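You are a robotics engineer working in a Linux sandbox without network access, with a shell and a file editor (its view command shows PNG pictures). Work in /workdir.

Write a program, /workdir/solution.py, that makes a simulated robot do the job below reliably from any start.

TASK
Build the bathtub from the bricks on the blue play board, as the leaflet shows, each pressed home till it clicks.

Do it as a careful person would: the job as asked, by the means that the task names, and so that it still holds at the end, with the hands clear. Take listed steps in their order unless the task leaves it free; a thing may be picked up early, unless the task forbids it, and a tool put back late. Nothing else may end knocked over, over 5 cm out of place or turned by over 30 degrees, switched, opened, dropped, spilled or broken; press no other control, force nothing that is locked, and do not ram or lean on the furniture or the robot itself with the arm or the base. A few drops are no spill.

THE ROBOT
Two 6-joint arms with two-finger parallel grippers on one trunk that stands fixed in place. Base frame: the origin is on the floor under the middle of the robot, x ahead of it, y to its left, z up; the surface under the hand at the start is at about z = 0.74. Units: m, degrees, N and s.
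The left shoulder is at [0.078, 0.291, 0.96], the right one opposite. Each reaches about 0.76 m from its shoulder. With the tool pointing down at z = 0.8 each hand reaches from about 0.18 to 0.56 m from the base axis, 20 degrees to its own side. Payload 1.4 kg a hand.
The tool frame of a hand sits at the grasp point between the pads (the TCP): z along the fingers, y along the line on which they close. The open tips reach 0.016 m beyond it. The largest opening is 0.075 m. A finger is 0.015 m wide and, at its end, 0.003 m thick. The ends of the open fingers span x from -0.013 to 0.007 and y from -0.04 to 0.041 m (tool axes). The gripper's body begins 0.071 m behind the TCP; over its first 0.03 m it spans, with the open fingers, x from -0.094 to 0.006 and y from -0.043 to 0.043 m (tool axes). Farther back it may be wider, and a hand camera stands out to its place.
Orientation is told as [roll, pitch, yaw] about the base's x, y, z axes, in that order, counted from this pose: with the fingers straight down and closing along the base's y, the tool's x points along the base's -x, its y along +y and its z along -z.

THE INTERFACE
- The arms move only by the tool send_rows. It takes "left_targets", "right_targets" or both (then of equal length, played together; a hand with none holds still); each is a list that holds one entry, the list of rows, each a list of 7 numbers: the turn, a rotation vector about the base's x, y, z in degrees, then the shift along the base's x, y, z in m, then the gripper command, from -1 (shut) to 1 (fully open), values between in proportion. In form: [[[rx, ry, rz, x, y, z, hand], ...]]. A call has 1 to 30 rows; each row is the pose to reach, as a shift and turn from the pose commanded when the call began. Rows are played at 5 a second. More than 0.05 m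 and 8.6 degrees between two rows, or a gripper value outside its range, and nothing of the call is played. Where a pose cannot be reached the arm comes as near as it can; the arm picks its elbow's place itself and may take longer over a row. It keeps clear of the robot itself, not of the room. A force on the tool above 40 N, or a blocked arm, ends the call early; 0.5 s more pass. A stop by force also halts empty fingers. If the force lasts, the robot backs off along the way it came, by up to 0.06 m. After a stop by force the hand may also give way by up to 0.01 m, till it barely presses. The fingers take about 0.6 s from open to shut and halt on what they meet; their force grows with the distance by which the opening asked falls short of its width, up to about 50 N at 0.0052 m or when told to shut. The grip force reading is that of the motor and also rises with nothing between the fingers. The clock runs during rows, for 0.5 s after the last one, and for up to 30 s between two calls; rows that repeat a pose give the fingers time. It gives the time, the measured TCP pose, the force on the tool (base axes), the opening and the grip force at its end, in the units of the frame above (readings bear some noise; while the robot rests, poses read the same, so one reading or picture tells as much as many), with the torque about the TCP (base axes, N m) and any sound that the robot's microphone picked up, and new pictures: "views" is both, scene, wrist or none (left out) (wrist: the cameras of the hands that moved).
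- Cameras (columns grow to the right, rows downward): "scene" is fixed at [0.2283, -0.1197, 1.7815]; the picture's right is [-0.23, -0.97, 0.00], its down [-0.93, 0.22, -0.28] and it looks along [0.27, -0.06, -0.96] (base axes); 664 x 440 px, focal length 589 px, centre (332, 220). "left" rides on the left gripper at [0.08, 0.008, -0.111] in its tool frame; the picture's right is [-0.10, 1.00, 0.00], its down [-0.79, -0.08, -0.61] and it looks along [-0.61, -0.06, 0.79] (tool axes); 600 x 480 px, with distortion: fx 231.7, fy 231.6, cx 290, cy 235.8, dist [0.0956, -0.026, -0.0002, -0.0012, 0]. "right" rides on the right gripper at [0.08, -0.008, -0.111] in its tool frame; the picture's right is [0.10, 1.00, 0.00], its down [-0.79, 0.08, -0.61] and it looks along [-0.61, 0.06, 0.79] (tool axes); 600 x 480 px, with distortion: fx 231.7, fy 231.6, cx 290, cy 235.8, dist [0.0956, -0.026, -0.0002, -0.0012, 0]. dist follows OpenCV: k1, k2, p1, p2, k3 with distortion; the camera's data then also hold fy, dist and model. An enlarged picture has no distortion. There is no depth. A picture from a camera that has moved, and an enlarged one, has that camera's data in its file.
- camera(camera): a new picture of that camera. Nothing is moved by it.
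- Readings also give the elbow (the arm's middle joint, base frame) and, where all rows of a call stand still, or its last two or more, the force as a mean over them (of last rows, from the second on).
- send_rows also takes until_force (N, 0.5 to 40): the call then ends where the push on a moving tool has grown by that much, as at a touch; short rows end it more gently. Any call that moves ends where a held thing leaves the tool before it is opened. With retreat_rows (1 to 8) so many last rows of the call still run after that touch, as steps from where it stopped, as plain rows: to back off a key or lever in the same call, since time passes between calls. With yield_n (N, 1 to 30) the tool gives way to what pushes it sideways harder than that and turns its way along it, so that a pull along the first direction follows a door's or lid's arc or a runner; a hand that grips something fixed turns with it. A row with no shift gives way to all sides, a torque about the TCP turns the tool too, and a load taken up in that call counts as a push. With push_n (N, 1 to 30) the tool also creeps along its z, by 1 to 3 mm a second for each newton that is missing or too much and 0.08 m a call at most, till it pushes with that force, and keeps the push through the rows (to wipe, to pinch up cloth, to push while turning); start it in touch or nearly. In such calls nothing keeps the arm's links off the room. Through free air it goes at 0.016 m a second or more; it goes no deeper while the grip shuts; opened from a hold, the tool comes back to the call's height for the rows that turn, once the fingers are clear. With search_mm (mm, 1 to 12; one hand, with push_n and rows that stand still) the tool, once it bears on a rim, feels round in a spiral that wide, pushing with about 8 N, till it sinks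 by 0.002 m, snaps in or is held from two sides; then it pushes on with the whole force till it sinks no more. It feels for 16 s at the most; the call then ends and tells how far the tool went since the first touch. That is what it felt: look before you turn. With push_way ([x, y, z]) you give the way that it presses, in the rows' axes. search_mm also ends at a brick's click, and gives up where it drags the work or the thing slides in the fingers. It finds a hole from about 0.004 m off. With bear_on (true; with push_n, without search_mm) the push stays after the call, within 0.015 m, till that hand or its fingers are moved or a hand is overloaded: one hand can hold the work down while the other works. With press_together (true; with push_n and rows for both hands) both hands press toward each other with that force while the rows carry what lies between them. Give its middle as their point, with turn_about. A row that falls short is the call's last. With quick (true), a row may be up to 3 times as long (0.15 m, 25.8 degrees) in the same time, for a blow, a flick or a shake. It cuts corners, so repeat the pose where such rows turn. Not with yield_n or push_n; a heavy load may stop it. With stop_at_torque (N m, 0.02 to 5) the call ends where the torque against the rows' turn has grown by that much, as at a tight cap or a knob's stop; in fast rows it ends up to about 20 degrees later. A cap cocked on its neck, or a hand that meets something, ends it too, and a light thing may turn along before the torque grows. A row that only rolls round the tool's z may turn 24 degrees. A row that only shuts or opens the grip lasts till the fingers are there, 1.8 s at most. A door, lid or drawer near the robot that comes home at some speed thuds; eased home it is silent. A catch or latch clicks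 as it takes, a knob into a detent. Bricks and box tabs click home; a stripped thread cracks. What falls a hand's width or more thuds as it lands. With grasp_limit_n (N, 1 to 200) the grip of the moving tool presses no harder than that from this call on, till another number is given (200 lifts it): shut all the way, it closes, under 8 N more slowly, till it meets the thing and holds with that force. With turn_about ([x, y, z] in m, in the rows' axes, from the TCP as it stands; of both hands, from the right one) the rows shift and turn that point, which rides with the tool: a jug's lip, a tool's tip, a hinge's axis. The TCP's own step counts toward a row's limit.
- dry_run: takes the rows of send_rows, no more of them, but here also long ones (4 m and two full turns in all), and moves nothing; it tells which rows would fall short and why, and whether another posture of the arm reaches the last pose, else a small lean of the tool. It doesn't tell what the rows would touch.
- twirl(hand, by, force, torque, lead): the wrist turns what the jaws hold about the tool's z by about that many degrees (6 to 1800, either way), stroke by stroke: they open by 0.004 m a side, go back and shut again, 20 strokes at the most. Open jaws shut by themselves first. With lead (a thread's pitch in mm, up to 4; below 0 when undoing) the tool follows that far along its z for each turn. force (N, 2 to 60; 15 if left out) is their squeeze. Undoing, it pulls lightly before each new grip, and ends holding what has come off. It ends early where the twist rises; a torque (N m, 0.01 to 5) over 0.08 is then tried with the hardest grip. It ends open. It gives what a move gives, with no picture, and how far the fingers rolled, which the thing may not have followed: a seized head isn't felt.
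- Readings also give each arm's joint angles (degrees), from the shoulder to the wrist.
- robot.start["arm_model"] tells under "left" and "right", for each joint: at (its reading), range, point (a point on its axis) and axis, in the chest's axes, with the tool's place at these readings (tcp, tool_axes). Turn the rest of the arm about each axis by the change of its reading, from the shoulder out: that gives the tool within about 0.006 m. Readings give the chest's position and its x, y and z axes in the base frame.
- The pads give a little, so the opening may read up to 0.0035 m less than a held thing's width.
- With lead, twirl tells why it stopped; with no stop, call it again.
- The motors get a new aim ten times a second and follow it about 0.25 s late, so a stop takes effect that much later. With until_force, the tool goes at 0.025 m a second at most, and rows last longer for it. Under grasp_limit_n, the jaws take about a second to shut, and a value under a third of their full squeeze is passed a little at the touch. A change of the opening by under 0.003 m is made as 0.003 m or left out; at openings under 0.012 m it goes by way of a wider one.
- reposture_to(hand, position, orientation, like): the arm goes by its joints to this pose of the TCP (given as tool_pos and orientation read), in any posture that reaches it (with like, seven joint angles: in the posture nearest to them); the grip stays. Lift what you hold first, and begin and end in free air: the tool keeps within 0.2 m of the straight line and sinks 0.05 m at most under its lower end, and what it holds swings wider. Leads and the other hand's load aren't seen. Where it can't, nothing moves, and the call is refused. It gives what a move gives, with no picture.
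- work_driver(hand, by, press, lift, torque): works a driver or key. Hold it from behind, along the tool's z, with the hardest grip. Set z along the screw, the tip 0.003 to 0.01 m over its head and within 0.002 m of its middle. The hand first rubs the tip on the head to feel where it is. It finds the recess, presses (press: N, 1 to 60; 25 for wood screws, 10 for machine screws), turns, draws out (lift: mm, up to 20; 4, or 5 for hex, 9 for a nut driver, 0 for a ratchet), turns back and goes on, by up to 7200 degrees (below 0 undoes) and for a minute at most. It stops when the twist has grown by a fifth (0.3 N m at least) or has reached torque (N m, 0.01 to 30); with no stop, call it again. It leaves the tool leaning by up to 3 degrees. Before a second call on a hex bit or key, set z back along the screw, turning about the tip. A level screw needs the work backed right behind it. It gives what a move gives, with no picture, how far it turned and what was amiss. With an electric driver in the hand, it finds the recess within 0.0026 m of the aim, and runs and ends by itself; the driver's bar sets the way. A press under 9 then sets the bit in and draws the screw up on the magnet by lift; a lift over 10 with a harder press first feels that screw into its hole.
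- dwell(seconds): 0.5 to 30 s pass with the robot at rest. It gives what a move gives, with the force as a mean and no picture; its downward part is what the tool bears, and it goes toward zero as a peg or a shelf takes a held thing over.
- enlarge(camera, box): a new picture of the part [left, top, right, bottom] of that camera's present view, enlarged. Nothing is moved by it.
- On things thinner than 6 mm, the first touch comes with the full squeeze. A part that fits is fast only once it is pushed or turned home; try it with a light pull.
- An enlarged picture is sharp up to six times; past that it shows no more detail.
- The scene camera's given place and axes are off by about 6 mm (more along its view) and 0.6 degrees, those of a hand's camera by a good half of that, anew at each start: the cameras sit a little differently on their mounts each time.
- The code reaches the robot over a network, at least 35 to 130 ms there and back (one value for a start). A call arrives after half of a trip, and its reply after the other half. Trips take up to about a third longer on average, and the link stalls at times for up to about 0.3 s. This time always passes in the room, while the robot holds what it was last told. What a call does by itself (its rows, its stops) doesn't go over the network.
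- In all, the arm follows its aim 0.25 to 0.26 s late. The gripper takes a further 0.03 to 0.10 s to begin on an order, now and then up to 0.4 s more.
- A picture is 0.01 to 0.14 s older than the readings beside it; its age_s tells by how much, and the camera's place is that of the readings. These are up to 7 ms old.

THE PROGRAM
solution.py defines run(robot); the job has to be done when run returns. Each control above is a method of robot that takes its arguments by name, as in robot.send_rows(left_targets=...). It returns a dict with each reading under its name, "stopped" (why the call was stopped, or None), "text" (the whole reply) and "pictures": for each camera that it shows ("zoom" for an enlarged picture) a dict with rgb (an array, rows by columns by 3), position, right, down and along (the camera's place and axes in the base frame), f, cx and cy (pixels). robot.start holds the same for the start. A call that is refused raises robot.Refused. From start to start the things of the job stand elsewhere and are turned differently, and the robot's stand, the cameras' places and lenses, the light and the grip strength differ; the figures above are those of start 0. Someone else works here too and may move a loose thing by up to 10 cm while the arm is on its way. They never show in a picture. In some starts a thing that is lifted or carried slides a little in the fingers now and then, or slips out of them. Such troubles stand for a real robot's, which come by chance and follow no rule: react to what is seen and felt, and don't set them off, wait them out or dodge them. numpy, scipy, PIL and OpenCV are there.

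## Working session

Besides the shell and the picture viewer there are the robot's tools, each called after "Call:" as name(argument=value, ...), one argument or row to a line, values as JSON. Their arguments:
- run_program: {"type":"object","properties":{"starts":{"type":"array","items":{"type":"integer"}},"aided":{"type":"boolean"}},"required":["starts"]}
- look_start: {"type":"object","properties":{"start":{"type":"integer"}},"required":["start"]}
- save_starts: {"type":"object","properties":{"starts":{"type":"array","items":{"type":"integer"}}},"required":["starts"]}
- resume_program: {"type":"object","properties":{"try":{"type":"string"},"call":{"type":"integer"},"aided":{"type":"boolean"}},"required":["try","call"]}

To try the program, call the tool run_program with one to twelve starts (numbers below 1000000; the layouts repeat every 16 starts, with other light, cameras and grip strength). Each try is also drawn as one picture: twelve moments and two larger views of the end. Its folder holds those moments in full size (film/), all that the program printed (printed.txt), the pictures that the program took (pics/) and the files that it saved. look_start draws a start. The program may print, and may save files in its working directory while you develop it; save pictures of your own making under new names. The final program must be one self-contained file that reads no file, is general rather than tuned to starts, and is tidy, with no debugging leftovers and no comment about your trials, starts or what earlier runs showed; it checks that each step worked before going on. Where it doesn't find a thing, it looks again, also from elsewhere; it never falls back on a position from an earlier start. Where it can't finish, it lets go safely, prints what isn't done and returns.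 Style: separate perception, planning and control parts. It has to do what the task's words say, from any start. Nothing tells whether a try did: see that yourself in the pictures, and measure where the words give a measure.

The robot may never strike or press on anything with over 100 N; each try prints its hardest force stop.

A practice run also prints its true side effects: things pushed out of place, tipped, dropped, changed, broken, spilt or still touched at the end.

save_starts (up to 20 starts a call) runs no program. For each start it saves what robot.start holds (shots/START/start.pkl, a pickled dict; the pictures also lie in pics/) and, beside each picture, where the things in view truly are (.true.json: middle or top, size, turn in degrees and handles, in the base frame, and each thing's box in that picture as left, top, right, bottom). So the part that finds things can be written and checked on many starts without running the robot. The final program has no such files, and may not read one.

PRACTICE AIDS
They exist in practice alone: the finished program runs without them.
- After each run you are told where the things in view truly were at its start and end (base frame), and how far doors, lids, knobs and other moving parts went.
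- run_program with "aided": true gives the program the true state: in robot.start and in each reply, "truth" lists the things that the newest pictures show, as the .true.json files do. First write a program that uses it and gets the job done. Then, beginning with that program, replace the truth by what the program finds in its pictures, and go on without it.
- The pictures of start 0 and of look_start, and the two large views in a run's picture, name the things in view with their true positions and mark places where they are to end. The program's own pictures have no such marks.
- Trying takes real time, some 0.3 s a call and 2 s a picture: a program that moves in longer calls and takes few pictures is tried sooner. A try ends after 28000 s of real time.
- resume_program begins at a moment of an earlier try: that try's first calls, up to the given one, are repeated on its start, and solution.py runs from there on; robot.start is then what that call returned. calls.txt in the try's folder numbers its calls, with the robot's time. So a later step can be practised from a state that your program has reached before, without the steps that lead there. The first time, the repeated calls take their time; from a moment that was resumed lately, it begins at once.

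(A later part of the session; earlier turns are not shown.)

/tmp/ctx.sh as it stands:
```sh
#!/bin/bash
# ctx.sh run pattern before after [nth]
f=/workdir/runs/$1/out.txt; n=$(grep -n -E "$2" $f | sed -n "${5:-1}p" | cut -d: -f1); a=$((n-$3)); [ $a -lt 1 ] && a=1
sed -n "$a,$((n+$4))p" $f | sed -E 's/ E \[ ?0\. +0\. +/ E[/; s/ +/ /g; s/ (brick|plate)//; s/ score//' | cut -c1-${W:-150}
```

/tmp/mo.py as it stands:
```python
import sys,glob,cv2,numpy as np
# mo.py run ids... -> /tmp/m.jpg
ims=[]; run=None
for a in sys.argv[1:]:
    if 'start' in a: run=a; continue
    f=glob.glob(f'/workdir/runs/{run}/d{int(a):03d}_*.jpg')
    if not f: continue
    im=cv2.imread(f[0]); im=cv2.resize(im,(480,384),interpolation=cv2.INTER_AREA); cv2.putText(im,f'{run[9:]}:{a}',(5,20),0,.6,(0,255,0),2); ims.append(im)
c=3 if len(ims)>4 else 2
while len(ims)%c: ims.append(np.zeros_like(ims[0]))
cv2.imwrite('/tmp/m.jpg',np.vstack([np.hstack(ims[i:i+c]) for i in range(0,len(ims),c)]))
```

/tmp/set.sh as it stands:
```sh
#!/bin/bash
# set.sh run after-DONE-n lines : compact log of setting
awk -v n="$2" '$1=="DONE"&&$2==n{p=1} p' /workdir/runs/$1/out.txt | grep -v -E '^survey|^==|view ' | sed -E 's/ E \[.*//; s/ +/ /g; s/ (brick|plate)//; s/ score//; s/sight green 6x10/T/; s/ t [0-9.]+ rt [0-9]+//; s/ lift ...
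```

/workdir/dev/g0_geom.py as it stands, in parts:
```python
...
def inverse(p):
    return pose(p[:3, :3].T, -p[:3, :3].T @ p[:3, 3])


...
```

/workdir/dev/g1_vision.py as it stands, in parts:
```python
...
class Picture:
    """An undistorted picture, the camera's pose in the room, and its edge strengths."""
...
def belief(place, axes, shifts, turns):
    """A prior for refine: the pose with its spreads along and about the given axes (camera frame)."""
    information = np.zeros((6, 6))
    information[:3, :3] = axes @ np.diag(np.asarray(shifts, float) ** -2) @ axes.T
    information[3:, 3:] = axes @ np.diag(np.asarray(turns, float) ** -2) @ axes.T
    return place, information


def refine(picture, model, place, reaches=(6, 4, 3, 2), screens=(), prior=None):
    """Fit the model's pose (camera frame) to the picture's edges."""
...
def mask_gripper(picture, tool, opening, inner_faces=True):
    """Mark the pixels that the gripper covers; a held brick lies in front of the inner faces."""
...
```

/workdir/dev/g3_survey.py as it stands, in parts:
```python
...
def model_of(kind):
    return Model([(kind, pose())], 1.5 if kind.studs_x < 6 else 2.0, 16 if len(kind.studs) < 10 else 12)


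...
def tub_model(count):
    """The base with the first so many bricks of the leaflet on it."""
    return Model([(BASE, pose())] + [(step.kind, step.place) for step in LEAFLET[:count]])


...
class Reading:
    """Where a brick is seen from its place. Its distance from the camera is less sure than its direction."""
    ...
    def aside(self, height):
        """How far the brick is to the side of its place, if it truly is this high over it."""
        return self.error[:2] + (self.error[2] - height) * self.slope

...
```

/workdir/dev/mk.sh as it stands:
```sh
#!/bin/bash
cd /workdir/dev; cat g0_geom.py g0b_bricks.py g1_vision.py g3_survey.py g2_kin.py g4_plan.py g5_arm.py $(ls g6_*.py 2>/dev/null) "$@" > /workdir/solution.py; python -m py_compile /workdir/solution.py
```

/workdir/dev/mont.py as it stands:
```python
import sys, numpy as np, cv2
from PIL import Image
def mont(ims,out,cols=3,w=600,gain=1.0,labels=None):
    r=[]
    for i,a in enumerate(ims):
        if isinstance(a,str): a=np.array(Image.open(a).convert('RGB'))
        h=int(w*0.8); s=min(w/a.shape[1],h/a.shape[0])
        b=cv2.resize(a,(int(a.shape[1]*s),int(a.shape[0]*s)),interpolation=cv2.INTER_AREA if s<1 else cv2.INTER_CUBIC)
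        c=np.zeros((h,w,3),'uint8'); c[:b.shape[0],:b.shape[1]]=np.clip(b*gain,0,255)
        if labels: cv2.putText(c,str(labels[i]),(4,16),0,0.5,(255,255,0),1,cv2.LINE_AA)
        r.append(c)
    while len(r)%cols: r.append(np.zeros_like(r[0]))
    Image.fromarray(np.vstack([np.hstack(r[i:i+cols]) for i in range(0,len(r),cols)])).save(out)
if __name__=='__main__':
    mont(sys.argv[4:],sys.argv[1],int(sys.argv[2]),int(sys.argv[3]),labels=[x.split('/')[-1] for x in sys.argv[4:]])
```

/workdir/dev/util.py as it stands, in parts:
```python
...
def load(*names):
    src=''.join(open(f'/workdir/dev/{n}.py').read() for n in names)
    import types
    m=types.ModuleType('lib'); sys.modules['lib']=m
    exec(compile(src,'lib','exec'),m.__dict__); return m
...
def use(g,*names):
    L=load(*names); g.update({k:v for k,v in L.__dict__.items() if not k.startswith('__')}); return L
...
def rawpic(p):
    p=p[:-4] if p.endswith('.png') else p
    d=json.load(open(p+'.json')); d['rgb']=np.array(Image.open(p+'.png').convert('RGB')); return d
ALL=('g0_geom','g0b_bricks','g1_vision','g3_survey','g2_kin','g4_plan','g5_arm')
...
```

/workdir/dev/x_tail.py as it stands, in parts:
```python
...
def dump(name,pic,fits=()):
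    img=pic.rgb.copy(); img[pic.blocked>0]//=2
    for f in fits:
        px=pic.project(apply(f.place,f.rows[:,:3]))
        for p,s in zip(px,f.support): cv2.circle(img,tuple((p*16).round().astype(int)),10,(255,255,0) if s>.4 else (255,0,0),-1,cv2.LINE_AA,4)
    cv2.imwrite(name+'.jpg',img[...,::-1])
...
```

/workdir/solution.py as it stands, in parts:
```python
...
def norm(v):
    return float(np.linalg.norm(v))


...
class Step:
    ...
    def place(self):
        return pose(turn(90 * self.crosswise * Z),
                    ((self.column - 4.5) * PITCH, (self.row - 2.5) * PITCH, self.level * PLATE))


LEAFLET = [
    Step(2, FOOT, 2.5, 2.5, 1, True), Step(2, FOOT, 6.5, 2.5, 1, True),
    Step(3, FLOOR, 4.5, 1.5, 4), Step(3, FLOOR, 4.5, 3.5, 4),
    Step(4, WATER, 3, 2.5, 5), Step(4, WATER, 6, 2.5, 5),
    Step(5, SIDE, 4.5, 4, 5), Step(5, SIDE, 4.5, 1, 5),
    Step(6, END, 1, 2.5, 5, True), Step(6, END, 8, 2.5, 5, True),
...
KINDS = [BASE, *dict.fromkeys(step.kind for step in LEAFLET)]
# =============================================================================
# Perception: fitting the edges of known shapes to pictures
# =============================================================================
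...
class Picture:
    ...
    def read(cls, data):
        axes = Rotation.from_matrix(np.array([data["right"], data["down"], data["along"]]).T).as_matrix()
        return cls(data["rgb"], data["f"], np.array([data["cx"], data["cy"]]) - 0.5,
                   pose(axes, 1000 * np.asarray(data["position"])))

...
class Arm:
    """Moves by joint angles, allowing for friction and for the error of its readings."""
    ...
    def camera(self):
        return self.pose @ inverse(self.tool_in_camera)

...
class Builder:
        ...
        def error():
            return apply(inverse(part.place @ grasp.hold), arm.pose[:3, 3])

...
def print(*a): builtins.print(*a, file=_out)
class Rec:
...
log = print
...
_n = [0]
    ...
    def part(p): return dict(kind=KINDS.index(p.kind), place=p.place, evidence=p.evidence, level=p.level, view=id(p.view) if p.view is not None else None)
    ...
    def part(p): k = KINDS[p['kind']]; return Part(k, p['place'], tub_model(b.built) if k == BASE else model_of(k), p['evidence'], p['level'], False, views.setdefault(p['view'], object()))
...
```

View /tmp/m.jpg

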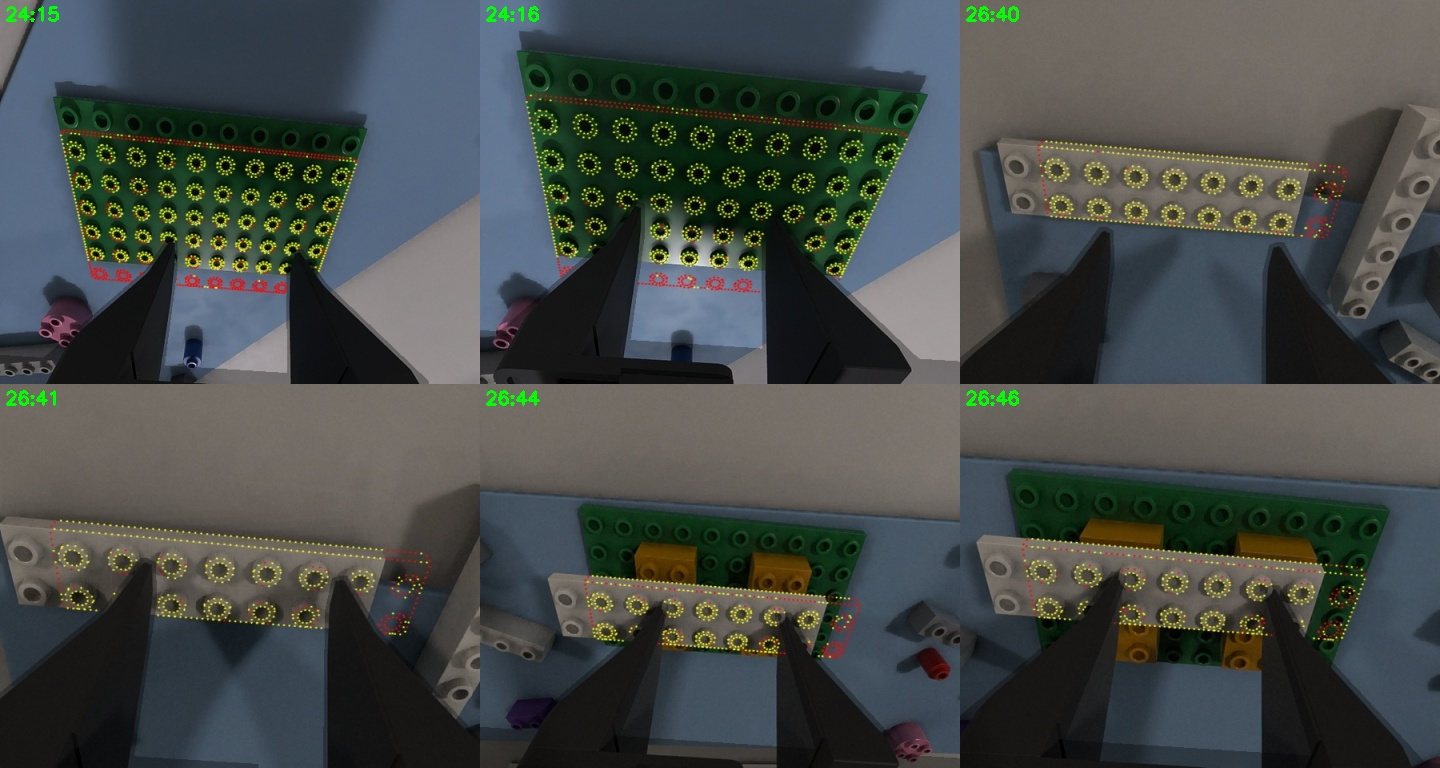

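```bash
cd /workdir; W=170 /tmp/ctx.sh 029_start16 'SETBACK' 26 14 1; grep -n -A3 -i 'side eff\|pushed\|hardest' runs/029_start16/printed.txt | head -20
```

```text
[92] sight blue 2x3 0.74/0.71 moved [-2.19 -1.75 -0. ] yaw -0.3 E[0.93 -0.51 1.59 0. ]
 at [-0.37 -0.71 -1.67]
[93] sight blue 2x3 0.73/0.70 moved [ 0.06 -0.85 0. ] yaw -0.1 E[0.48 -0.53 1.74 0. ]
 at [-0.1 -0.87 -1.7 ]
 shut w 8.3 of 9.3 50.0
SET blue 2x3
[94] sight green 6x10 0.88/0.81 moved [-0.5 2.6 -0. ] yaw 0.2 E[0.21 -0.44 1.65 0. ]
[95] held 0.78/0.72 [ 0.27 0.07 1.2 -0.72 0.2 0.2 ] w 8.3
 gauge [ 2.03 -2.01 15.55 1.32 -0.57 -0.29] h 18.25 lean 0.45 t 251.8 rt 1347
[96] sight green 6x10 0.88/0.84 moved [-0.14 -0.17 0. ] yaw 0.0 E[-0.65 -0.32 1.61 0. ]
[97] held 0.77/0.71 [ 0.23 0.06 1.31 -0.89 -0.08 0.08] w 8.3
 gauge [ 0.12 0.52 7.88 0.25 -0.25 -0.1 ] h 8.13 lean 0.10 t 253.0 rt 1351
[98] sight green 6x10 0.89/0.87 moved [ 0.8 -2.05 0. ] yaw -0.1 E[0.36 -0.3 1.58 0.01]
[99] held 0.77/0.69 [ 0.29 0.07 1.2 -0.91 0.02 0.14] w 8.3
 gauge [ 0.32 -0.05 2.99 -0.01 -0.15 0.17] h 3.48 lean 0.02 t 254.3 rt 1360
 HEARD click None
press 29 right [ 0.01 0.15 -0.17] dq [-0.1 0.5 -0.2 0.3 -0.1 0.2] click
[100] sight green 6x10 0.87/0.83 moved [-1.49 -0.64 -0. ] yaw -0.2 E[-0.23 -0.43 1.23 0. ]
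[101] held 0.77/0.67 [ 0.45 0.1 0.92 -1.01 -0.13 0.12] w 8.3
 gauge [ 0.1 -0.07 -0.08 0. -0.06 0.05] h 0.07 lean 0.01 t 256.7 rt 1398
DONE 5 clicks 1 t 259.3 call 203 rt 1405
== call 203 cpu 19 rt 1405
PICK blue 2x3 right at [ 481.63 -543.33 750.2 ] tilt 0 studs tool z [ 0. 0. -1.] t 259.3
[102] sight blue 2x3 0.86/0.83 moved [ 2.43 -3.75 0. ] yaw 0.2 E[-0.54 0.11 1.71 0.01]
[103] sight blue 2x3 0.78/0.71 moved [1.72 1.37 0. ] yaw 0.2 E[-0.89 0.23 1.72 0.01]
 mouth [ 3. 0.72 -5.05]
SETBACK the right arm was stopped: stopped in row 3 (right hand): the force on the tool passed its limit at 40 N (the readings are from after the stop); the commanded pos
[104] view wh4:92 gr4:88 pu2:85 gr2:84 wh6:81
survey missing []
== call 213 cpu 21 rt 1440
PICK blue 2x3 right at [ 421.28 -479.45 747.34] tilt 180 tool z [ 0.51 -0.27 -0.82] t 269.1
 HEARD thud None
[105]SETBACK the blue 2x3 is not where it was call 215
[106] view wh4:92 gr4:87 wh6:87 gr2:85 pu2:84
survey missing []
== call 220 cpu 23 rt 1466
PICK blue 2x3 right at [ 361.36 -534. 747.39] tilt 180 tool z [ 0.47 0.33 -0.82] t 281.1
[107] sight blue 2x3 0.83/0.76 moved [ 0.4 -6.15 -0. ] yaw -0.4 E[-1.46 1.22 1.87 0.03]
[108] sight blue 2x3 0.86/0.81 moved [1.85 1.2 0. ] yaw 0.3 E[-1.39 1.13 1.9 0.02]
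 at [ 3.39 0.91 -3.85]
[109] sight blue 2x3 0.89/0.84 moved [-0.76 -0.31 -0. ] yaw -0.1 E[-1.59 1.24 1.81 0.03]
```

```bash
cd /workdir; python /tmp/mo.py 029_start16 102 103 105 107; cat /tmp/jl.py; python /tmp/jl.py 029_start16 203 209; grep -n -i 'true\|truth\|start' runs/029_start16/printed.txt | head -5; ls runs/029_start16/film | head -3
```

```text
import sys; sys.path.insert(0,'/workdir/dev')
from util import *
use(globals(),*ALL)
run,a,b=sys.argv[1],int(sys.argv[2]),int(sys.argv[3]); rows=len(sys.argv)>4
L=pickle.load(open(f'/workdir/runs/{run}/log.pkl','rb'))
st=pickle.load(open(sorted(glob.glob(f'/workdir/runs/{run}/s0*.pkl'))[0],'rb'))['start']
K={s:Kinematics(st['arm_model'][s],1000*np.array(st['chest position'])) for s in('left','right')}
C={s:read_pose(st,s) for s in K}
for i,(n,kw,r) in enumerate(L[:b]):
    if n!='send_rows': continue
    s=list(kw)[0].split('_')[0]; R=np.array(kw[s+'_targets'][0])
    P=[nudged(C[s],np.r_[x[3:6]*1000,x[:3]]) for x in R]; C[s]=P[-1]
    if r['stopped']: C[s]=read_pose(r,s)
    if i+1>=a:
        q=np.delete(r[s+'_joint angles'],2); c=K[s].solve(P[-1])[0]
        print(i+1,s[0],len(R),'q',q,'cmd-q',(c-q).round(1),'p',(1000*np.array(r[s+'_tool_pos'])).round(1),'F',r[s+'_ft_force'],'w',round(1000*r[s+'_gripper_width'],1),r.get('heard',''),'STOP'*bool(r['stopped']))
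        if rows:
            for p in P[-6:]: print('      ',K[s].solve(p)[0].round(2))
203 r 4 q [13.1 54.1 59.7 65.  90.6 14.1] cmd-q [-0.  -1.2 -0.2  0.4  0.1  0. ] p [ 491.  -190.5  829.2] F [0.7, 1.1, -0.7] w 13.2  
204 r 14 q [-29.   70.9  31.7  76.2  89.5 -17.5] cmd-q [-0.1  0.7 -0.7  0.5 -0.2 -0.1] p [ 478.2 -545.6  810.5] F [-3.3, 1.7, -0.3] w 13.2  
206 r 4 q [-28.5  73.1  35.3  70.5  90.2 -17. ] cmd-q [ 0.2  0.3  0.5 -0.5  0.5  0.2] p [ 481.2 -544.1  775.5] F [1.5, -0.7, 0.5] w 13.2  
208 r 3 q [-28.3  73.2  35.8  69.4  90.4 -17.2] cmd-q [ 0.3  1.   0.4 -1.   0.4 -0.4] p [ 483.4 -544.1  771.5] F [0.5, 0.3, 0.5] w 13.2  STOP
209 r 16 q [-12.6  29.2  80.   75.2 111.8 -73.6] cmd-q [ 0.3 -0.9  0.3  0.8  0.6 -0.3] p [ 400.1 -479.8  955.8] F [2.7, -0.8, 0.8] w 8.5  
00_0s.png
01_21s.png
02_51s.png
```

View /tmp/m.jpg

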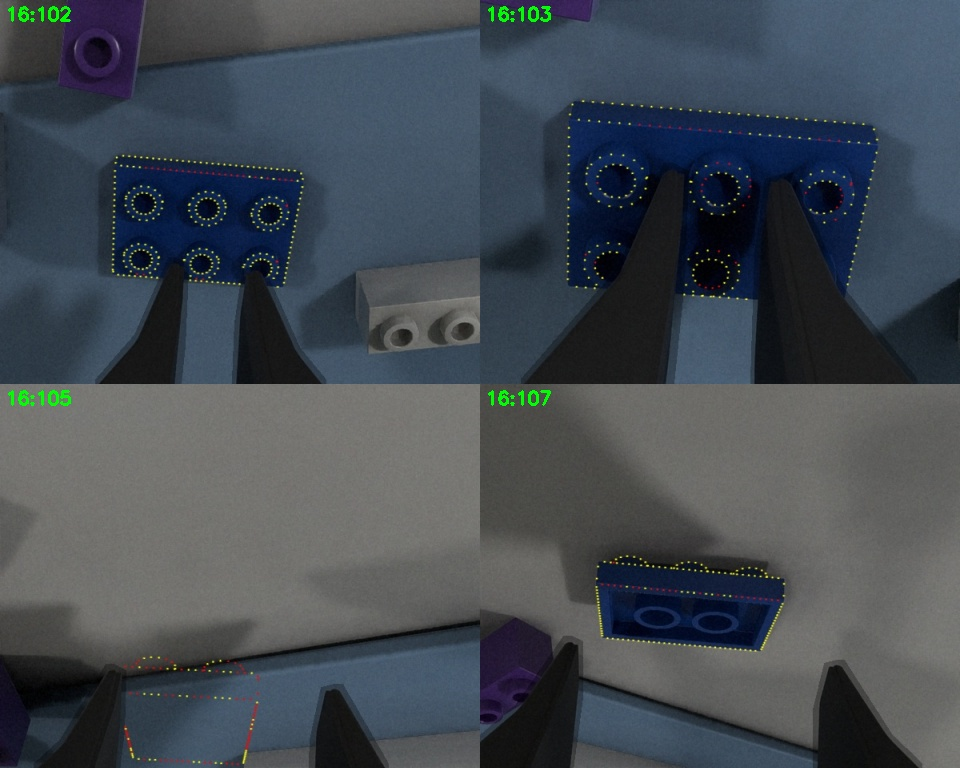

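```bash
cd /workdir; W=175 /tmp/set.sh 029_start18 9 1 42; echo; W=175 /tmp/set.sh 029_start19 9 1 40
```

```text
DONE 9 clicks 1 t 502.3 call 372 rt 2298
PICK white 1x4 left at [634.44 7.78 756.6] tilt 0 tool z [0.64 -0.05 -0.77] t 387.6
[166] sight white 1x4 0.76/0.74[1.79 -1.3 0.]
[167] sight white 1x4 0.70/0.66[1.71 3.89 0.]
 mouth [2.57 -4.09 -24.35]
[168] sight white 1x4 0.68/0.65[-0.01 -0.02 0.]
 at [0.04 0.92 -0.16]
 shut w 62.3 of 63.4 60.1
H169 0.81/0.76 [0.1 -0.19 0.31 0.9 0.39 0.69] DOWN white 1x4 [2.99 -1.61 -0.35 -0.93 -0.5 -0.07] t 524.4
PICK white 1x4 right at [384.67 -75.36 749.6] tilt 0 tool z [-0. 0. -1.] t 506.9
[170] sight white 1x4 0.88/0.84[0.76 15.93 0.]
[171] sight white 1x4 0.76/0.70[-0.64 1.01 0.]
 mouth [0.62 -0.79 -20.03]
[172] sight white 1x4 0.74/0.65[-0.49 -0.28 0.]
 at [-0.38 0.56 0.95]
 shut w 14.4 of 15.4 59.7
SET white 1x4
0.79/0.67[3.67 H174 0.70/0.60 [0.19 0.02 -0.39 -0.09 -0.87 0.01]  gauge [-2.94 2.28 37.82 -0.01 -0.31 0.22] h 33.96 lean 0.13
0.81/0.70[0.66 H176 0.66/0.62 [1.43 -0.59 -1.63 0.95 0.2 0.08]  gauge [-2.11 -0.71 24.69 -0.92 1.18 0.06] h 21.43 lean 0.49
0.81/0.74[0.31 H178 0.67/0.60 [1.44 -0.5 -1.53 1.06 0.35 -0.22]  gauge [0.99 -0.72 10.14 0.05 0.28 0.14] h 11.38 lean 0.12
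0.81/0.74[-0.68 H180 0.71/0.58 [1.31 -0.04 -1.41 -0.24 0.24 -0.22]  gauge [3.41 -0.7 6.38 1.21 -0.52 0.01] h 10.95 lean 0.22
0.80/0.71[-0.49 H182 0.69/0.58 [1.36 -0.06 -1.46 -0.26 0.29 -0.2]  gauge [3.36 -0.69 6.46 0.09 -0.68 -0.07] h 10.99 lean 0.28
 hop [3.65 -0.65 0. -0.] level 5.8 bias 0.40 L0.94
0.81/0.73[0.21 H184 0.65/0.56 [0.27 -0.44 -0.32 1.14 -0.41 -0.03]  gauge [1.42 -0.39 4.78 -1.11 -0.68 -0.06] h 6.72 lean 0.28
 hop [1.66 -0.36 0. -0.] level 4.2 bias 0.34 L0.94
0.80/0.73[-0.84 H186 0.70/0.55 [1.66 -0.23 -1.66 0.25 0.83 -0.31]  gauge [-1.41 -0.34 4.77 -0.17 0.99 0.35] h 2.68 lean 0.41
 hop [-1.27 -0.33 0. 0.35] level 4.2 bias 0.21 L0.94
0.81/0.75[2.26 H188 0.69/0.55 [1.73 -0.26 -1.72 0.26 0.91 -0.28]  gauge [-1.45 -0.34 5.06 -0.08 0.63 0.32] h 2.94 lean 0.26
 hop [-1. -0.29 0. 0.32] level 4.2 bias 0.65 L0.91
0.82/0.75[1.94 H190 0.71/0.57 [1.79 -0.28 -1.75 0.29 0.99 -0.32]  gauge [-1.53 -0.39 5.26 -0.03 0.33 0.16] h 3.06 lean 0.14
 hop [-0.85 -0.31 0. 0.] level 4.2 bias 0.97 L0.88
0.82/0.77[0.09 H192 0.70/0.56 [1.76 -0.27 -1.7 0.39 0.94 -0.35]  gauge [-1.5 -0.39 5.24 -0.11 0.25 0.21] h 3.08 lean 0.10
 hop [-0.8 -0.31 0. 0.] level 4.2 bias 0.98 L0.85
0.83/0.76[1.1 H194 0.70/0.57 [1.78 -0.24 -1.73 0.35 0.93 -0.41]  gauge [-1.54 -0.43 5.44 0.02 -0.19 0.04] h 3.25 lean 0.08
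 hop [-0.67 -0.33 0. 0.] level 4.2 bias 1.21 L0.82
0.82/0.76[0.87 H196 0.71/0.59 [1.68 -0.25 -1.69 0.33 0.76 -0.44]  gauge [-1.45 -0.44 5.31 0.08 -0.42 0.04] h 3.26 lean 0.18
 hop [-0.74 -0.35 0. 0.] level 4.2 bias 0.99 L0.79
0.82/0.76[1.57 H198 0.70/0.56 [1.72 -0.34 -1.65 0.51 0.92 -0.31]  gauge [-1.51 -0.5 5.48 0.2 -0.73 0.03] h 3.38 lean 0.31
 hop [-0.75 -0.41 0. 0.] level 4.2 bias 1.03 L0.99
0.82/0.74[1.68 H200 0.67/0.60 [2.2 -0.7 -2.19 1.2 1.29 -0.18]  gauge [-0.26 -0.69 7.71 -0.22 -1.16 -0.31] h 7.27 lean 0.49
 hop [0.52 -0.59 0. -0.31] level 6.2 bias 1.03 L1.19
0.82/0.72[0.8 H202 0.66/0.55 [1.53 -0.41 -1.39 0.81 1.21 -0.14]  gauge [-0.11 -0.64 6.53 0.41 -1.2 0.13] h 6.27 lean 0.50

DONE 9 clicks 1 t 630.3 call 470 rt 2511
PICK white 1x4 left at [448.68 150.48 756.6] tilt 0 tool z [0. -0. -1.] t 526.6
[197] sight white 1x4 0.84/0.73[1.59 2.37 0.]
[198] sight white 1x4 0.76/0.69[-0.15 1.58 0.]
 at [-0.7 -1.91 1.51]
[199] sight white 1x4 0.76/0.68[-0.37 -0.33 0.]
 at [1.63 -0.34 0.76]
 shut w 14.7 of 15.4 56.2
H200 0.66/0.62 [-1.84 -0.4 -1.13 0.45 -0.82 0.11] DOWN white 1x4 [-1.23 2.64 2.76 0.49 0.16 0.06] t 651.3
PICK white 1x4 right at [380.97 -34.07 749.6] tilt 0 tool z [0. -0. -1.] t 633.8
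[201] sight white 1x4 0.90/0.86[-4.7 11.11 -0.]
[202] sight white 1x4 0.84/0.78[-0.39 0.42 0.]
 mouth [0.02 -2.11 -19.13]
[203] sight white 1x4 0.78/0.70[-0.28 1.34 0.]
 at [-0.16 3.47 -1.28]
 shut w 14.5 of 15.4 55.7
SET white 1x4
0.81/0.54[-4.04 H205 0.75/0.67 [-0.87 -0.23 1.95 0.64 -0.98 -0.1]  gauge [5.68 5.89 39.95 -0.16 -0.8 0.37] h 49.07 lean 0.34
0.84/0.68[0.17 H207 0.77/0.62 [0.36 -0.22 0.68 0.26 -0.04 -0.31]  gauge [-1.86 -1.82 24.92 0.18 1.15 0.43] h 21.84 lean 0.48
0.83/0.68[0.16 H209 0.77/0.60 [0.81 -0.16 0.55 0.18 1.38 -0.38]  gauge [-1.97 -2.08 24.79 0.49 1.35 0.39] h 21.65 lean 0.57
0.82/0.58[-0.76 H211 0.52/0.16 [1.65 -0.22 -2.76 -0.32 5.7 0.12]  gauge [-0.27 -2.42 24.33 1.01 4.01 -0.6] h 23.65 lean 1.67
0.83/0.65[0.3 H213 0.65/0.39 [3.03 -0.14 -0.64 -0.11 10.42 -0.03]  gauge [-1.11 -2.22 23.01 -0.24 4.55 -0.1] h 21.54 lean 1.90
0.82/0.67[0.08 H215 0.77/0.63 [4.05 -0.08 -0.62 -0.14 12. -0.28]  gauge [-2.16 -2.06 24.45 0.2 1.11 0.35] h 22.20 lean 0.46
0.81/0.62[0.25 H217 0.61/0.34 [4.69 -0.23 -2.07 -0.11 16.66 0.03]  gauge [-1.07 -2.21 23.07 0.03 4.44 -0.23] h 21.95 lean 1.86
0.82/0.58[-0.1 H219 0.79/0.68 [5.79 -0.14 -1.42 -0.05 19.05 -0.29]  gauge [-1.96 -2.01 23.61 -0.01 2.38 0.39] h 21.96 lean 1.00
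0.81/0.68[0.24 H221 0.83/0.69 [6.15 -0.14 -1.83 -0.14 19.09 -0.29]  gauge [-2.44 -2.06 24.81 0.4 -0.39 0.25] h 22.99 lean 0.16
0.80/0.61[-0.43 H223 0.82/0.68 [6.12 -0.1 -1.75 -0.14 19.29 -0.22]  gauge [-2.35 -2.11 24.78 0.26 -0.33 0.01] h 23.03 lean 0.14
 hop [-0.52 -1.98 0. 0.] level 23.4 bias 1.29 L0.88
0.80/0.63[-0.13 H225 0.73/0.65 [5.34 0.05 -0.79 -0.23 19.1 -0.15]  gauge [-0.11 0.86 24.26 1.16 -0.71 -0.14] h 24.23 lean 0.30
 hop [0.76 0.93 0. -0.] level 23.4 bias 0.61 L0.88
0.80/0.65[0.46 H227 0.76/0.67 [8.5 -0.67 -4.66 0.61 20.49 -0.63]  gauge [-4.46 -0.37 26.56 0.12 0.74 0.16] h 23.44 lean 0.31
 hop [-3.59 -0.3 0. 0.] level 25.6 bias 0.61 L0.85
0.81/0.60[1.42 H229 0.77/0.71 [7.29 -0.43 -3.18 0.43 19.98 -0.51]  gauge [-2.79 -0.32 25.88 0.37 -0.44 -0.58] h 23.98 lean 0.19
 hop [-1.9 -0.25 0. -0.58] level 25.1 bias 0.61 L0.85
0.81/0.65[1.47 H231 0.70/0.61 [8.61 -0.71 -4.83 0.74 20.52 -0.63]  gauge [-4.5 -0.23 27.28 0.01 -0.31 -0.62] h 24.26 lean 0.13
0.81/0.61[0.66 H233 0.70/0.60 [9.56 -0.96 -6. 0.99 20.95 -0.83]  gauge [-5.55 -0.24 27.7 -0.53 1.15 0.07] h 23.83 lean 0.49
0.81/0.66[1.09 H235 0.65/0.54 [11.04 -1.62 -7.44 2.61 24.04 -1.05]  gauge [-3.97 -0.23 27.23 -1.84 3.28 0.25] h 24.56 lean 1.39
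0.78/0.54[-1.05 H237 0.42/0.30 [8.61 -0.21 -11.77 0.62 22.55 -0.97] SETBACK the white 1x4 does not sit in the fingers as it should call 528
H238 0.57/0.26 [22.57 -0.2 -10.87 -0.11 28.36 -0.14] DOWN white 1x4 [5.35 1.1 4.2 0.08 -0.61 0.18] t 707.9
PICK white 1x4 right at [402.31 -200.2 749.6] tilt 0 tool z [0. 0. -1.] t 715.6
```

```bash
cd /workdir; python /tmp/mo.py 029_start19 204 208 215 029_start18 181 189 197
```

```text
(no output)
```

View /tmp/m.jpg

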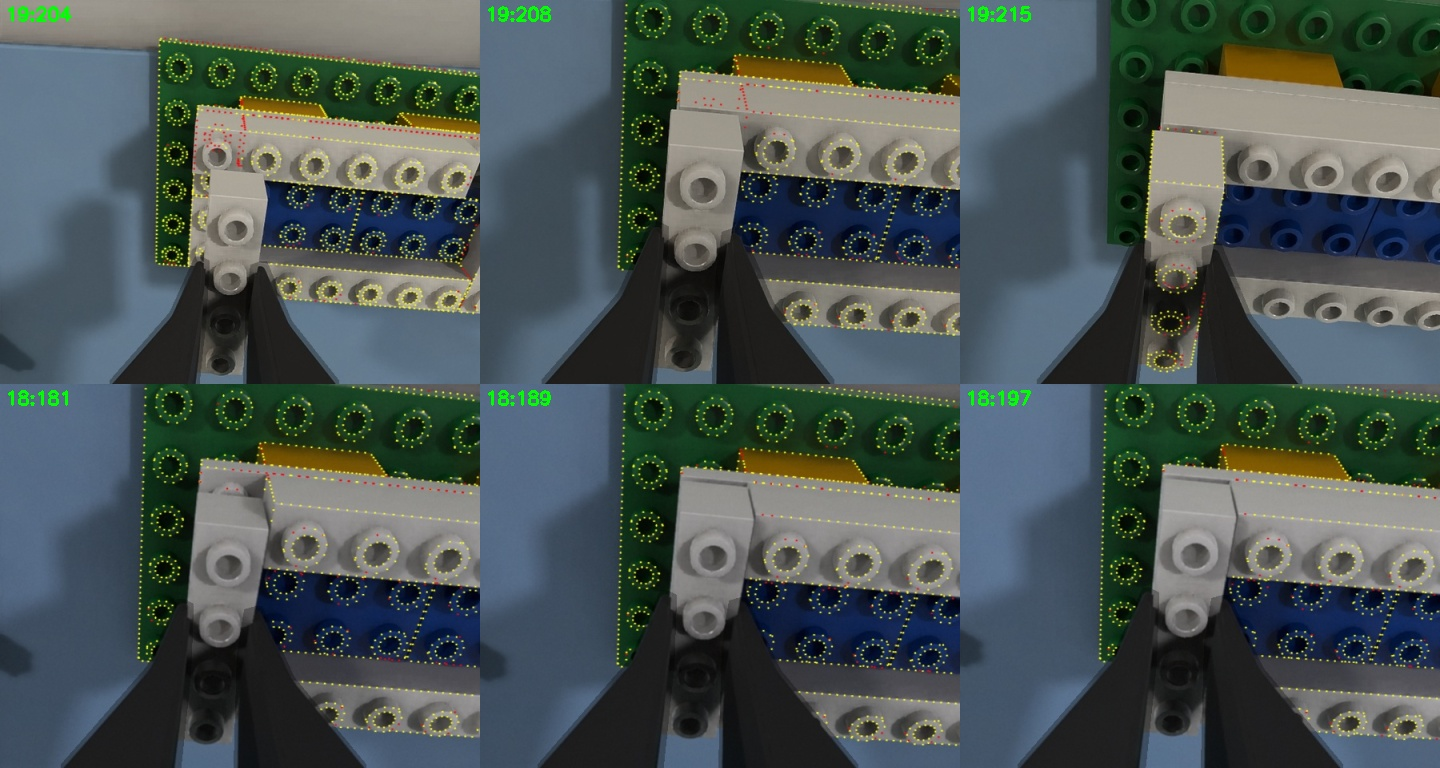

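```bash
mkdir -p /tmp/rp && cat > /workdir/dev/replay.py <<'E'
# replay.py RUN : re-run the run's own solution on its recorded replies, dump the inputs of sight / gauge
import sys,os,pickle,glob,json,types,numpy as np
from PIL import Image
run=sys.argv[1]; D=f'/workdir/runs/{run}'; W=f'/tmp/rp/{run}'; os.makedirs(W,exist_ok=True); os.chdir(W)
src=open(D+'/solution.py').read()
m=types.ModuleType('sol'); sys.modules['sol']=m; exec(compile(src,'sol','exec'),m.__dict__)
L=pickle.load(open(D+'/log.pkl','rb')); start=pickle.load(open(sorted(glob.glob(D+'/s0*.pkl'))[0],'rb'))['start']
class End(BaseException): pass
class Fake:
    Refused=Exception
    def __init__(s): s.start=start; s.i=0; s.last=None
    def __getattr__(s,n):
        def f(**kw):
            if s.i>=len(L): raise End
            name,k,r=L[s.i]; s.i+=1; assert name==n,(s.i,name,n)
            r=dict(r)
            if n=='enlarge':
                p=f'{D}/pics/{s.i:03d}_zoom'; d=json.load(open(p+'.json')); d['rgb']=np.array(Image.open(p+'.png').convert('RGB')); r['pictures']={'zoom':d}; s.last=p
            return r
        return f
fake=Fake(); out=[]
m.show=lambda *a: m._n.__setitem__(0,m._n[0]+1)
m.keep=lambda *a: m._n.__setitem__(0,m._n[0]+1)
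m.freeze=lambda *a: None
os.getcwd=lambda: D
B=m.Builder; g0,s0,p0=B.gauge,B.sight,m.Arm.picture; cams={}
def picture(a,pts):
    p=p0(a,pts); cams[fake.last]=p.camera.copy(); return p
m.Arm.picture=picture
def gauge(b,step,reach,brick=None):
    a=b.right; e=dict(what='gauge',run=run,n=m._n[0]+1,step=m.LEAFLET.index(step),reach=reach,tub=b.scene.tub.place.copy(),level=b.scene.tub.level,tic=a.tool_in_camera.copy(),width=a.width,clicks=a.clicks,
        hold=None if brick else b.held.hold.copy(),shut=None if brick else b.held.grasp.shut.copy(),brick=None if brick is None else brick.place.copy(),by_studs=None if brick else b.held.grasp.by_studs)
    out.append(e)
    try: r=g0(b,step,reach,brick); e['error']=r.error.copy(); e['h']=r.centred_height; e['tub1']=b.scene.tub.place.copy(); e['hold1']=None if brick else b.held.hold.copy(); e['cam1']=a.camera; return r
    finally: e['pic']=fake.last; e['cam']=cams[fake.last]
def sight(b,a,part,reach,picture=None,screens=()):
    if picture is not None: return s0(b,a,part,reach,picture,screens)
    e=dict(what='sight',run=run,n=m._n[0]+1,kind=m.KINDS.index(part.kind),built=b.built,place=part.place.copy(),level=part.level,reach=reach,tic=a.tool_in_camera.copy(),width=a.width,
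       others=[(m.KINDS.index(o.kind),o.place.copy()) for o in b.scene.parts if o is not part and m.norm(o.middle-part.middle)<130]); out.append(e)
    try: r=s0(b,a,part,reach); e['place1']=part.place.copy(); e['cam1']=a.camera; return r
    finally: e['pic']=fake.last; e['cam']=cams[fake.last]
B.gauge,B.sight=gauge,sight
m.CAP=1e9
try: m.run(fake)
except End: pass
pickle.dump(out,open(f'/tmp/rp/{run}.pkl','wb')); print(run,fake.i,len(L),len(out))
E
cd /workdir; cat runs/029_start21/pics/005_zoom.json; echo; time (ls runs | grep 029_ | grep -v start17 | xargs -P2 -n1 python dev/replay.py)
```

```text
{"position": [0.4518, 0.2363, 1.0851], "right": [0.9434, -0.3296, -0.0366], "down": [-0.3076, -0.911, 0.2749], "along": [-0.124, -0.248, -0.9608], "f": 480.3, "cx": 298.3, "cy": 225.1, "age_s": 0.029}
029_start16 4 261 0
029_start18 4 629 0
029_start20 4 349 0
029_start19 4 681 0
029_start21 4 842 0
029_start22 4 347 0
029_start23 4 620 0
029_start24 4 246 0
029_start25 4 946 0
029_start26 4 377 0
029_start27 4 405 0
real	0m3.876s
user	0m6.931s
sys	0m0.574s
```

```bash
cd /workdir; tail -5 /tmp/rp/029_start16/out.txt; head -12 runs/029_start16/calls.txt | cut -c1-100; ls runs/029_start16/pics | sed -n 7,16p | tr '\n' ' '
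```

```text
  File "/workdir/dev/replay.py", line 18, in f
    p=f'{D}/pics/{s.i:03d}_zoom'; d=json.load(open(p+'.json')); d['rgb']=np.array(Image.open(p+'.png').convert('RGB')); r['pictures']={'zoom':d}; s.last=p
                                              ~~~~^^^^^^^^^^^
FileNotFoundError: [Errno 2] No such file or directory: '/workdir/runs/029_start16/pics/004_zoom.json'

1 2.0 s send_rows
2 7.0 s send_rows
3 7.9 s send_rows
4 8.0 s enlarge
5 9.4 s send_rows
6 9.5 s enlarge
7 10.6 s send_rows
8 10.6 s enlarge
9 10.7 s enlarge
10 10.8 s enlarge
11 10.8 s enlarge
12 13.7 s send_rows
005_zoom.json 005_zoom.png 007_zoom.json 007_zoom.png 009_zoom.json 009_zoom.png 010_zoom.json 010_zoom.png 011_zoom.json 011_zoom.png 
```

```bash
cd /workdir; sed -i "s/{s.i:03d}_zoom/{s.i+1:03d}_zoom/" dev/replay.py; time (ls runs | grep 029_ | grep -v start17 | xargs -P2 -n1 python dev/replay.py); for r in 16 21 25; do grep DONE /tmp/rp/029_start$r/out.txt | tail -1;  done
```

```text
029_start16 13 261 0
029_start18 13 629 0
029_start19 13 681 0
029_start20 13 349 0
029_start22 13 347 0
029_start21 13 842 0
029_start24 13 246 0
029_start23 13 620 0
029_start25 13 946 0
029_start26 13 377 0
029_start27 13 405 0
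real	0m8.091s
user	0m14.071s
sys	0m1.191s
```

```bash
cd /workdir; tail -5 /tmp/rp/029_start16/out.txt; ls runs/029_start16/pics | grep json | sed -n 4,22p | tr '\n' ' '; grep enlarge runs/029_start16/calls.txt | head -18 | cut -d' ' -f1 | tr '\n' ' '
```

```text
  File "/workdir/dev/replay.py", line 18, in f
    p=f'{D}/pics/{s.i+1:03d}_zoom'; d=json.load(open(p+'.json')); d['rgb']=np.array(Image.open(p+'.png').convert('RGB')); r['pictures']={'zoom':d}; s.last=p
                                                ~~~~^^^^^^^^^^^
FileNotFoundError: [Errno 2] No such file or directory: '/workdir/runs/029_start16/pics/014_zoom.json'

005_zoom.json 007_zoom.json 009_zoom.json 010_zoom.json 011_zoom.json 012_zoom.json 015_zoom.json 016_zoom.json 017_zoom.json 018_zoom.json 024_zoom.json 026_zoom.json 028_zoom.json 029_zoom.json 030_zoom.json 031_zoom.json 034_zoom.json 035_zoom.json 036_zoom.json 4 6 8 9 10 11 13 14 15 16 20 22 24 25 26 27 29 30 
```

```bash
cd /workdir; python - <<'E'
s=open('dev/replay.py').read()
s=s.replace("p=f'{D}/pics/{s.i+1:03d}_zoom';","p=PICS.pop(0)[:-5];").replace("class End(","PICS=sorted(glob.glob(D+'/pics/*_zoom.json'),key=lambda p:int(os.path.basename(p).split('_')[0]))\nclass End(")
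open('dev/replay.py','w').write(s)
E
time (ls runs | grep 029_ | grep -v start17 | xargs -P2 -n1 python dev/replay.py); for r in 16 21 25; do grep DONE /tmp/rp/029_start$r/out.txt | tail -1;  done
```

```text
029_start16 261 261 69
029_start18 629 629 210
029_start20 349 349 99
029_start19 681 681 182
029_start22 347 347 84
029_start21 842 842 244
029_start24 246 246 42
029_start23 620 620 157
029_start26 377 377 97
029_start25 946 946 298
029_start27 405 405 96
DONE 5 clicks 1 t 259.3 call 203 rt 13
DONE 13 clicks 1 t 957.2 call 719 rt 50
DONE 14 clicks 1 t 1005.5 call 801 rt 60
real	4m23.510s
user	8m25.942s
sys	0m6.865s
```

```bash
cat > /tmp/bench.py <<'E'
import sys; sys.path.insert(0,'/workdir/dev')
from util import *
Lb=use(globals(),*ALL)
ES=[e for f in sorted(glob.glob('/tmp/rp/029*.pkl')) for e in pickle.load(open(f,'rb'))]
def pic(e,inner=True):
    p=Picture.read(rawpic(e['pic'])); p.camera=e['cam']; mask_gripper(p,e['tic'],e['width'],inner); return p
def regauge(e,prep=None,turns=(2,5,2)):
    step=LEAFLET[e['step']]; p=pic(e)
    if prep: prep(p)
    p.camera=e['cam1']; back=inverse(p.camera); tm=tub_model(e['step']); m=model_of(step.kind)
    held=e['tic']@inverse(e['hold1']); t=back@e['tub1']
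    ft=refine(p,tm,t,(4,3,2,2),[(m,held)],belief(t,back[:3,:3],(15,15,4),(1.5,1.5,6)))
    mask_gripper(p,e['tic'],e['width'],False)
    fh=refine(p,m,held,(5,4,3,2,2),[(tm,ft.place)],belief(held,e['tic'][:3,:3],(5,2,5),turns))
    return p,ft,fh,Reading(step,p.camera@ft.place@step.place,p.camera@fh.place,p.camera[:3,3])
HOME=[e for e in ES if e['what']=='gauge' and e['clicks']>0 and e.get('hold1') is not None and abs(e['h'])<1]
E
cat > /tmp/b1.py <<'E'
exec(open('/tmp/bench.py').read())
print(len(HOME))
def gam(g):
    def prep(p):
        p.smooth=cv2.GaussianBlur(255*((p.rgb.astype(np.float32)+14)/255)**g,(0,0),0.8)
    return prep
for g in (1,2.2):
    R={}
    for e in HOME:
        p,ft,fh,r=regauge(e,gam(g)); R.setdefault(str(LEAFLET[e['step']].kind),[]).append([*r.error[2:],r.centred_height,r.aside(r.centred_height)[1],ft.score,fh.score])
    print('gamma',g,' z roll pitch yaw h cross')
    for k,v in R.items(): v=np.array(v); print('%-22s'%k,len(v),v.mean(0),v.std(0)[:6])
E
python /tmp/b1.py
```

```text
88
gamma 1  z roll pitch yaw h cross
yellow 2x4 brick       21 [ 0.38 -0.01  0.13  0.05 -0.05  0.01  0.87  0.81] [0.07 0.1  0.08 0.05 0.06 0.04]
white 2x8 plate        22 [ 0.64 -0.07 -0.1   0.01  0.02 -0.02  0.84  0.85] [2.54 0.14 0.33 0.1  0.18 0.07]
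blue 2x3 plate         19 [ 0.04  0.   -0.12  0.    0.09 -0.02  0.87  0.76] [0.14 0.11 0.11 0.07 0.05 0.06]
white 1x6 brick        14 [ 0.78  0.38  0.15  0.03 -0.13 -0.01  0.86  0.79] [0.23 0.15 0.16 0.05 0.07 0.01]
white 1x4 brick        7 [ 0.97 -0.26  0.56  0.13 -0.19 -0.06  0.82  0.75] [0.75 0.25 0.51 0.08 0.27 0.11]
pink 2x2 round brick   2 [-0.03  0.26 -0.13  0.13  0.17  0.15  0.8   0.75] [0.05 0.23 0.27 0.03 0.18 0.1 ]
brown 1x4 plate        2 [-0.16 -1.3   0.1  -0.08  0.01 -0.19  0.77  0.74] [0.15 0.2  0.04 0.04 0.06 0.  ]
grey 1x2 brick         1 [ 2.83 -0.87  2.63  0.73 -0.99 -0.35  0.73  0.62] [0. 0. 0. 0. 0. 0.]
gamma 2.2  z roll pitch yaw h cross
yellow 2x4 brick       21 [ 0.27 -0.03  0.05  0.03  0.    0.01  0.88  0.82] [0.05 0.08 0.08 0.05 0.05 0.03]
white 2x8 plate        22 [ 0.57 -0.03 -0.13  0.   -0.   -0.01  0.84  0.87] [2.54 0.12 0.31 0.1  0.18 0.07]
blue 2x3 plate         19 [ 0.19 -0.04 -0.27 -0.05  0.09 -0.03  0.87  0.78] [0.1  0.1  0.11 0.08 0.05 0.05]
white 1x6 brick        14 [ 0.51  0.21  0.09  0.03 -0.07 -0.    0.87  0.83] [0.16 0.14 0.11 0.05 0.06 0.01]
white 1x4 brick        7 [ 0.57 -0.19  0.32  0.11 -0.09 -0.03  0.83  0.8 ] [0.06 0.22 0.14 0.05 0.06 0.07]
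pink 2x2 round brick   2 [-0.08  0.21 -0.05  0.16  0.11  0.13  0.82  0.77] [0.01 0.15 0.2  0.06 0.13 0.05]
brown 1x4 plate        2 [-0.09 -1.14  0.14 -0.03 -0.02 -0.15  0.78  0.75] [0.05 0.14 0.05 0.06 0.03 0.01]
grey 1x2 brick         1 [ 2.66 -0.8   2.57  0.81 -0.88 -0.34  0.75  0.64] [0. 0. 0. 0. 0. 0.]
```

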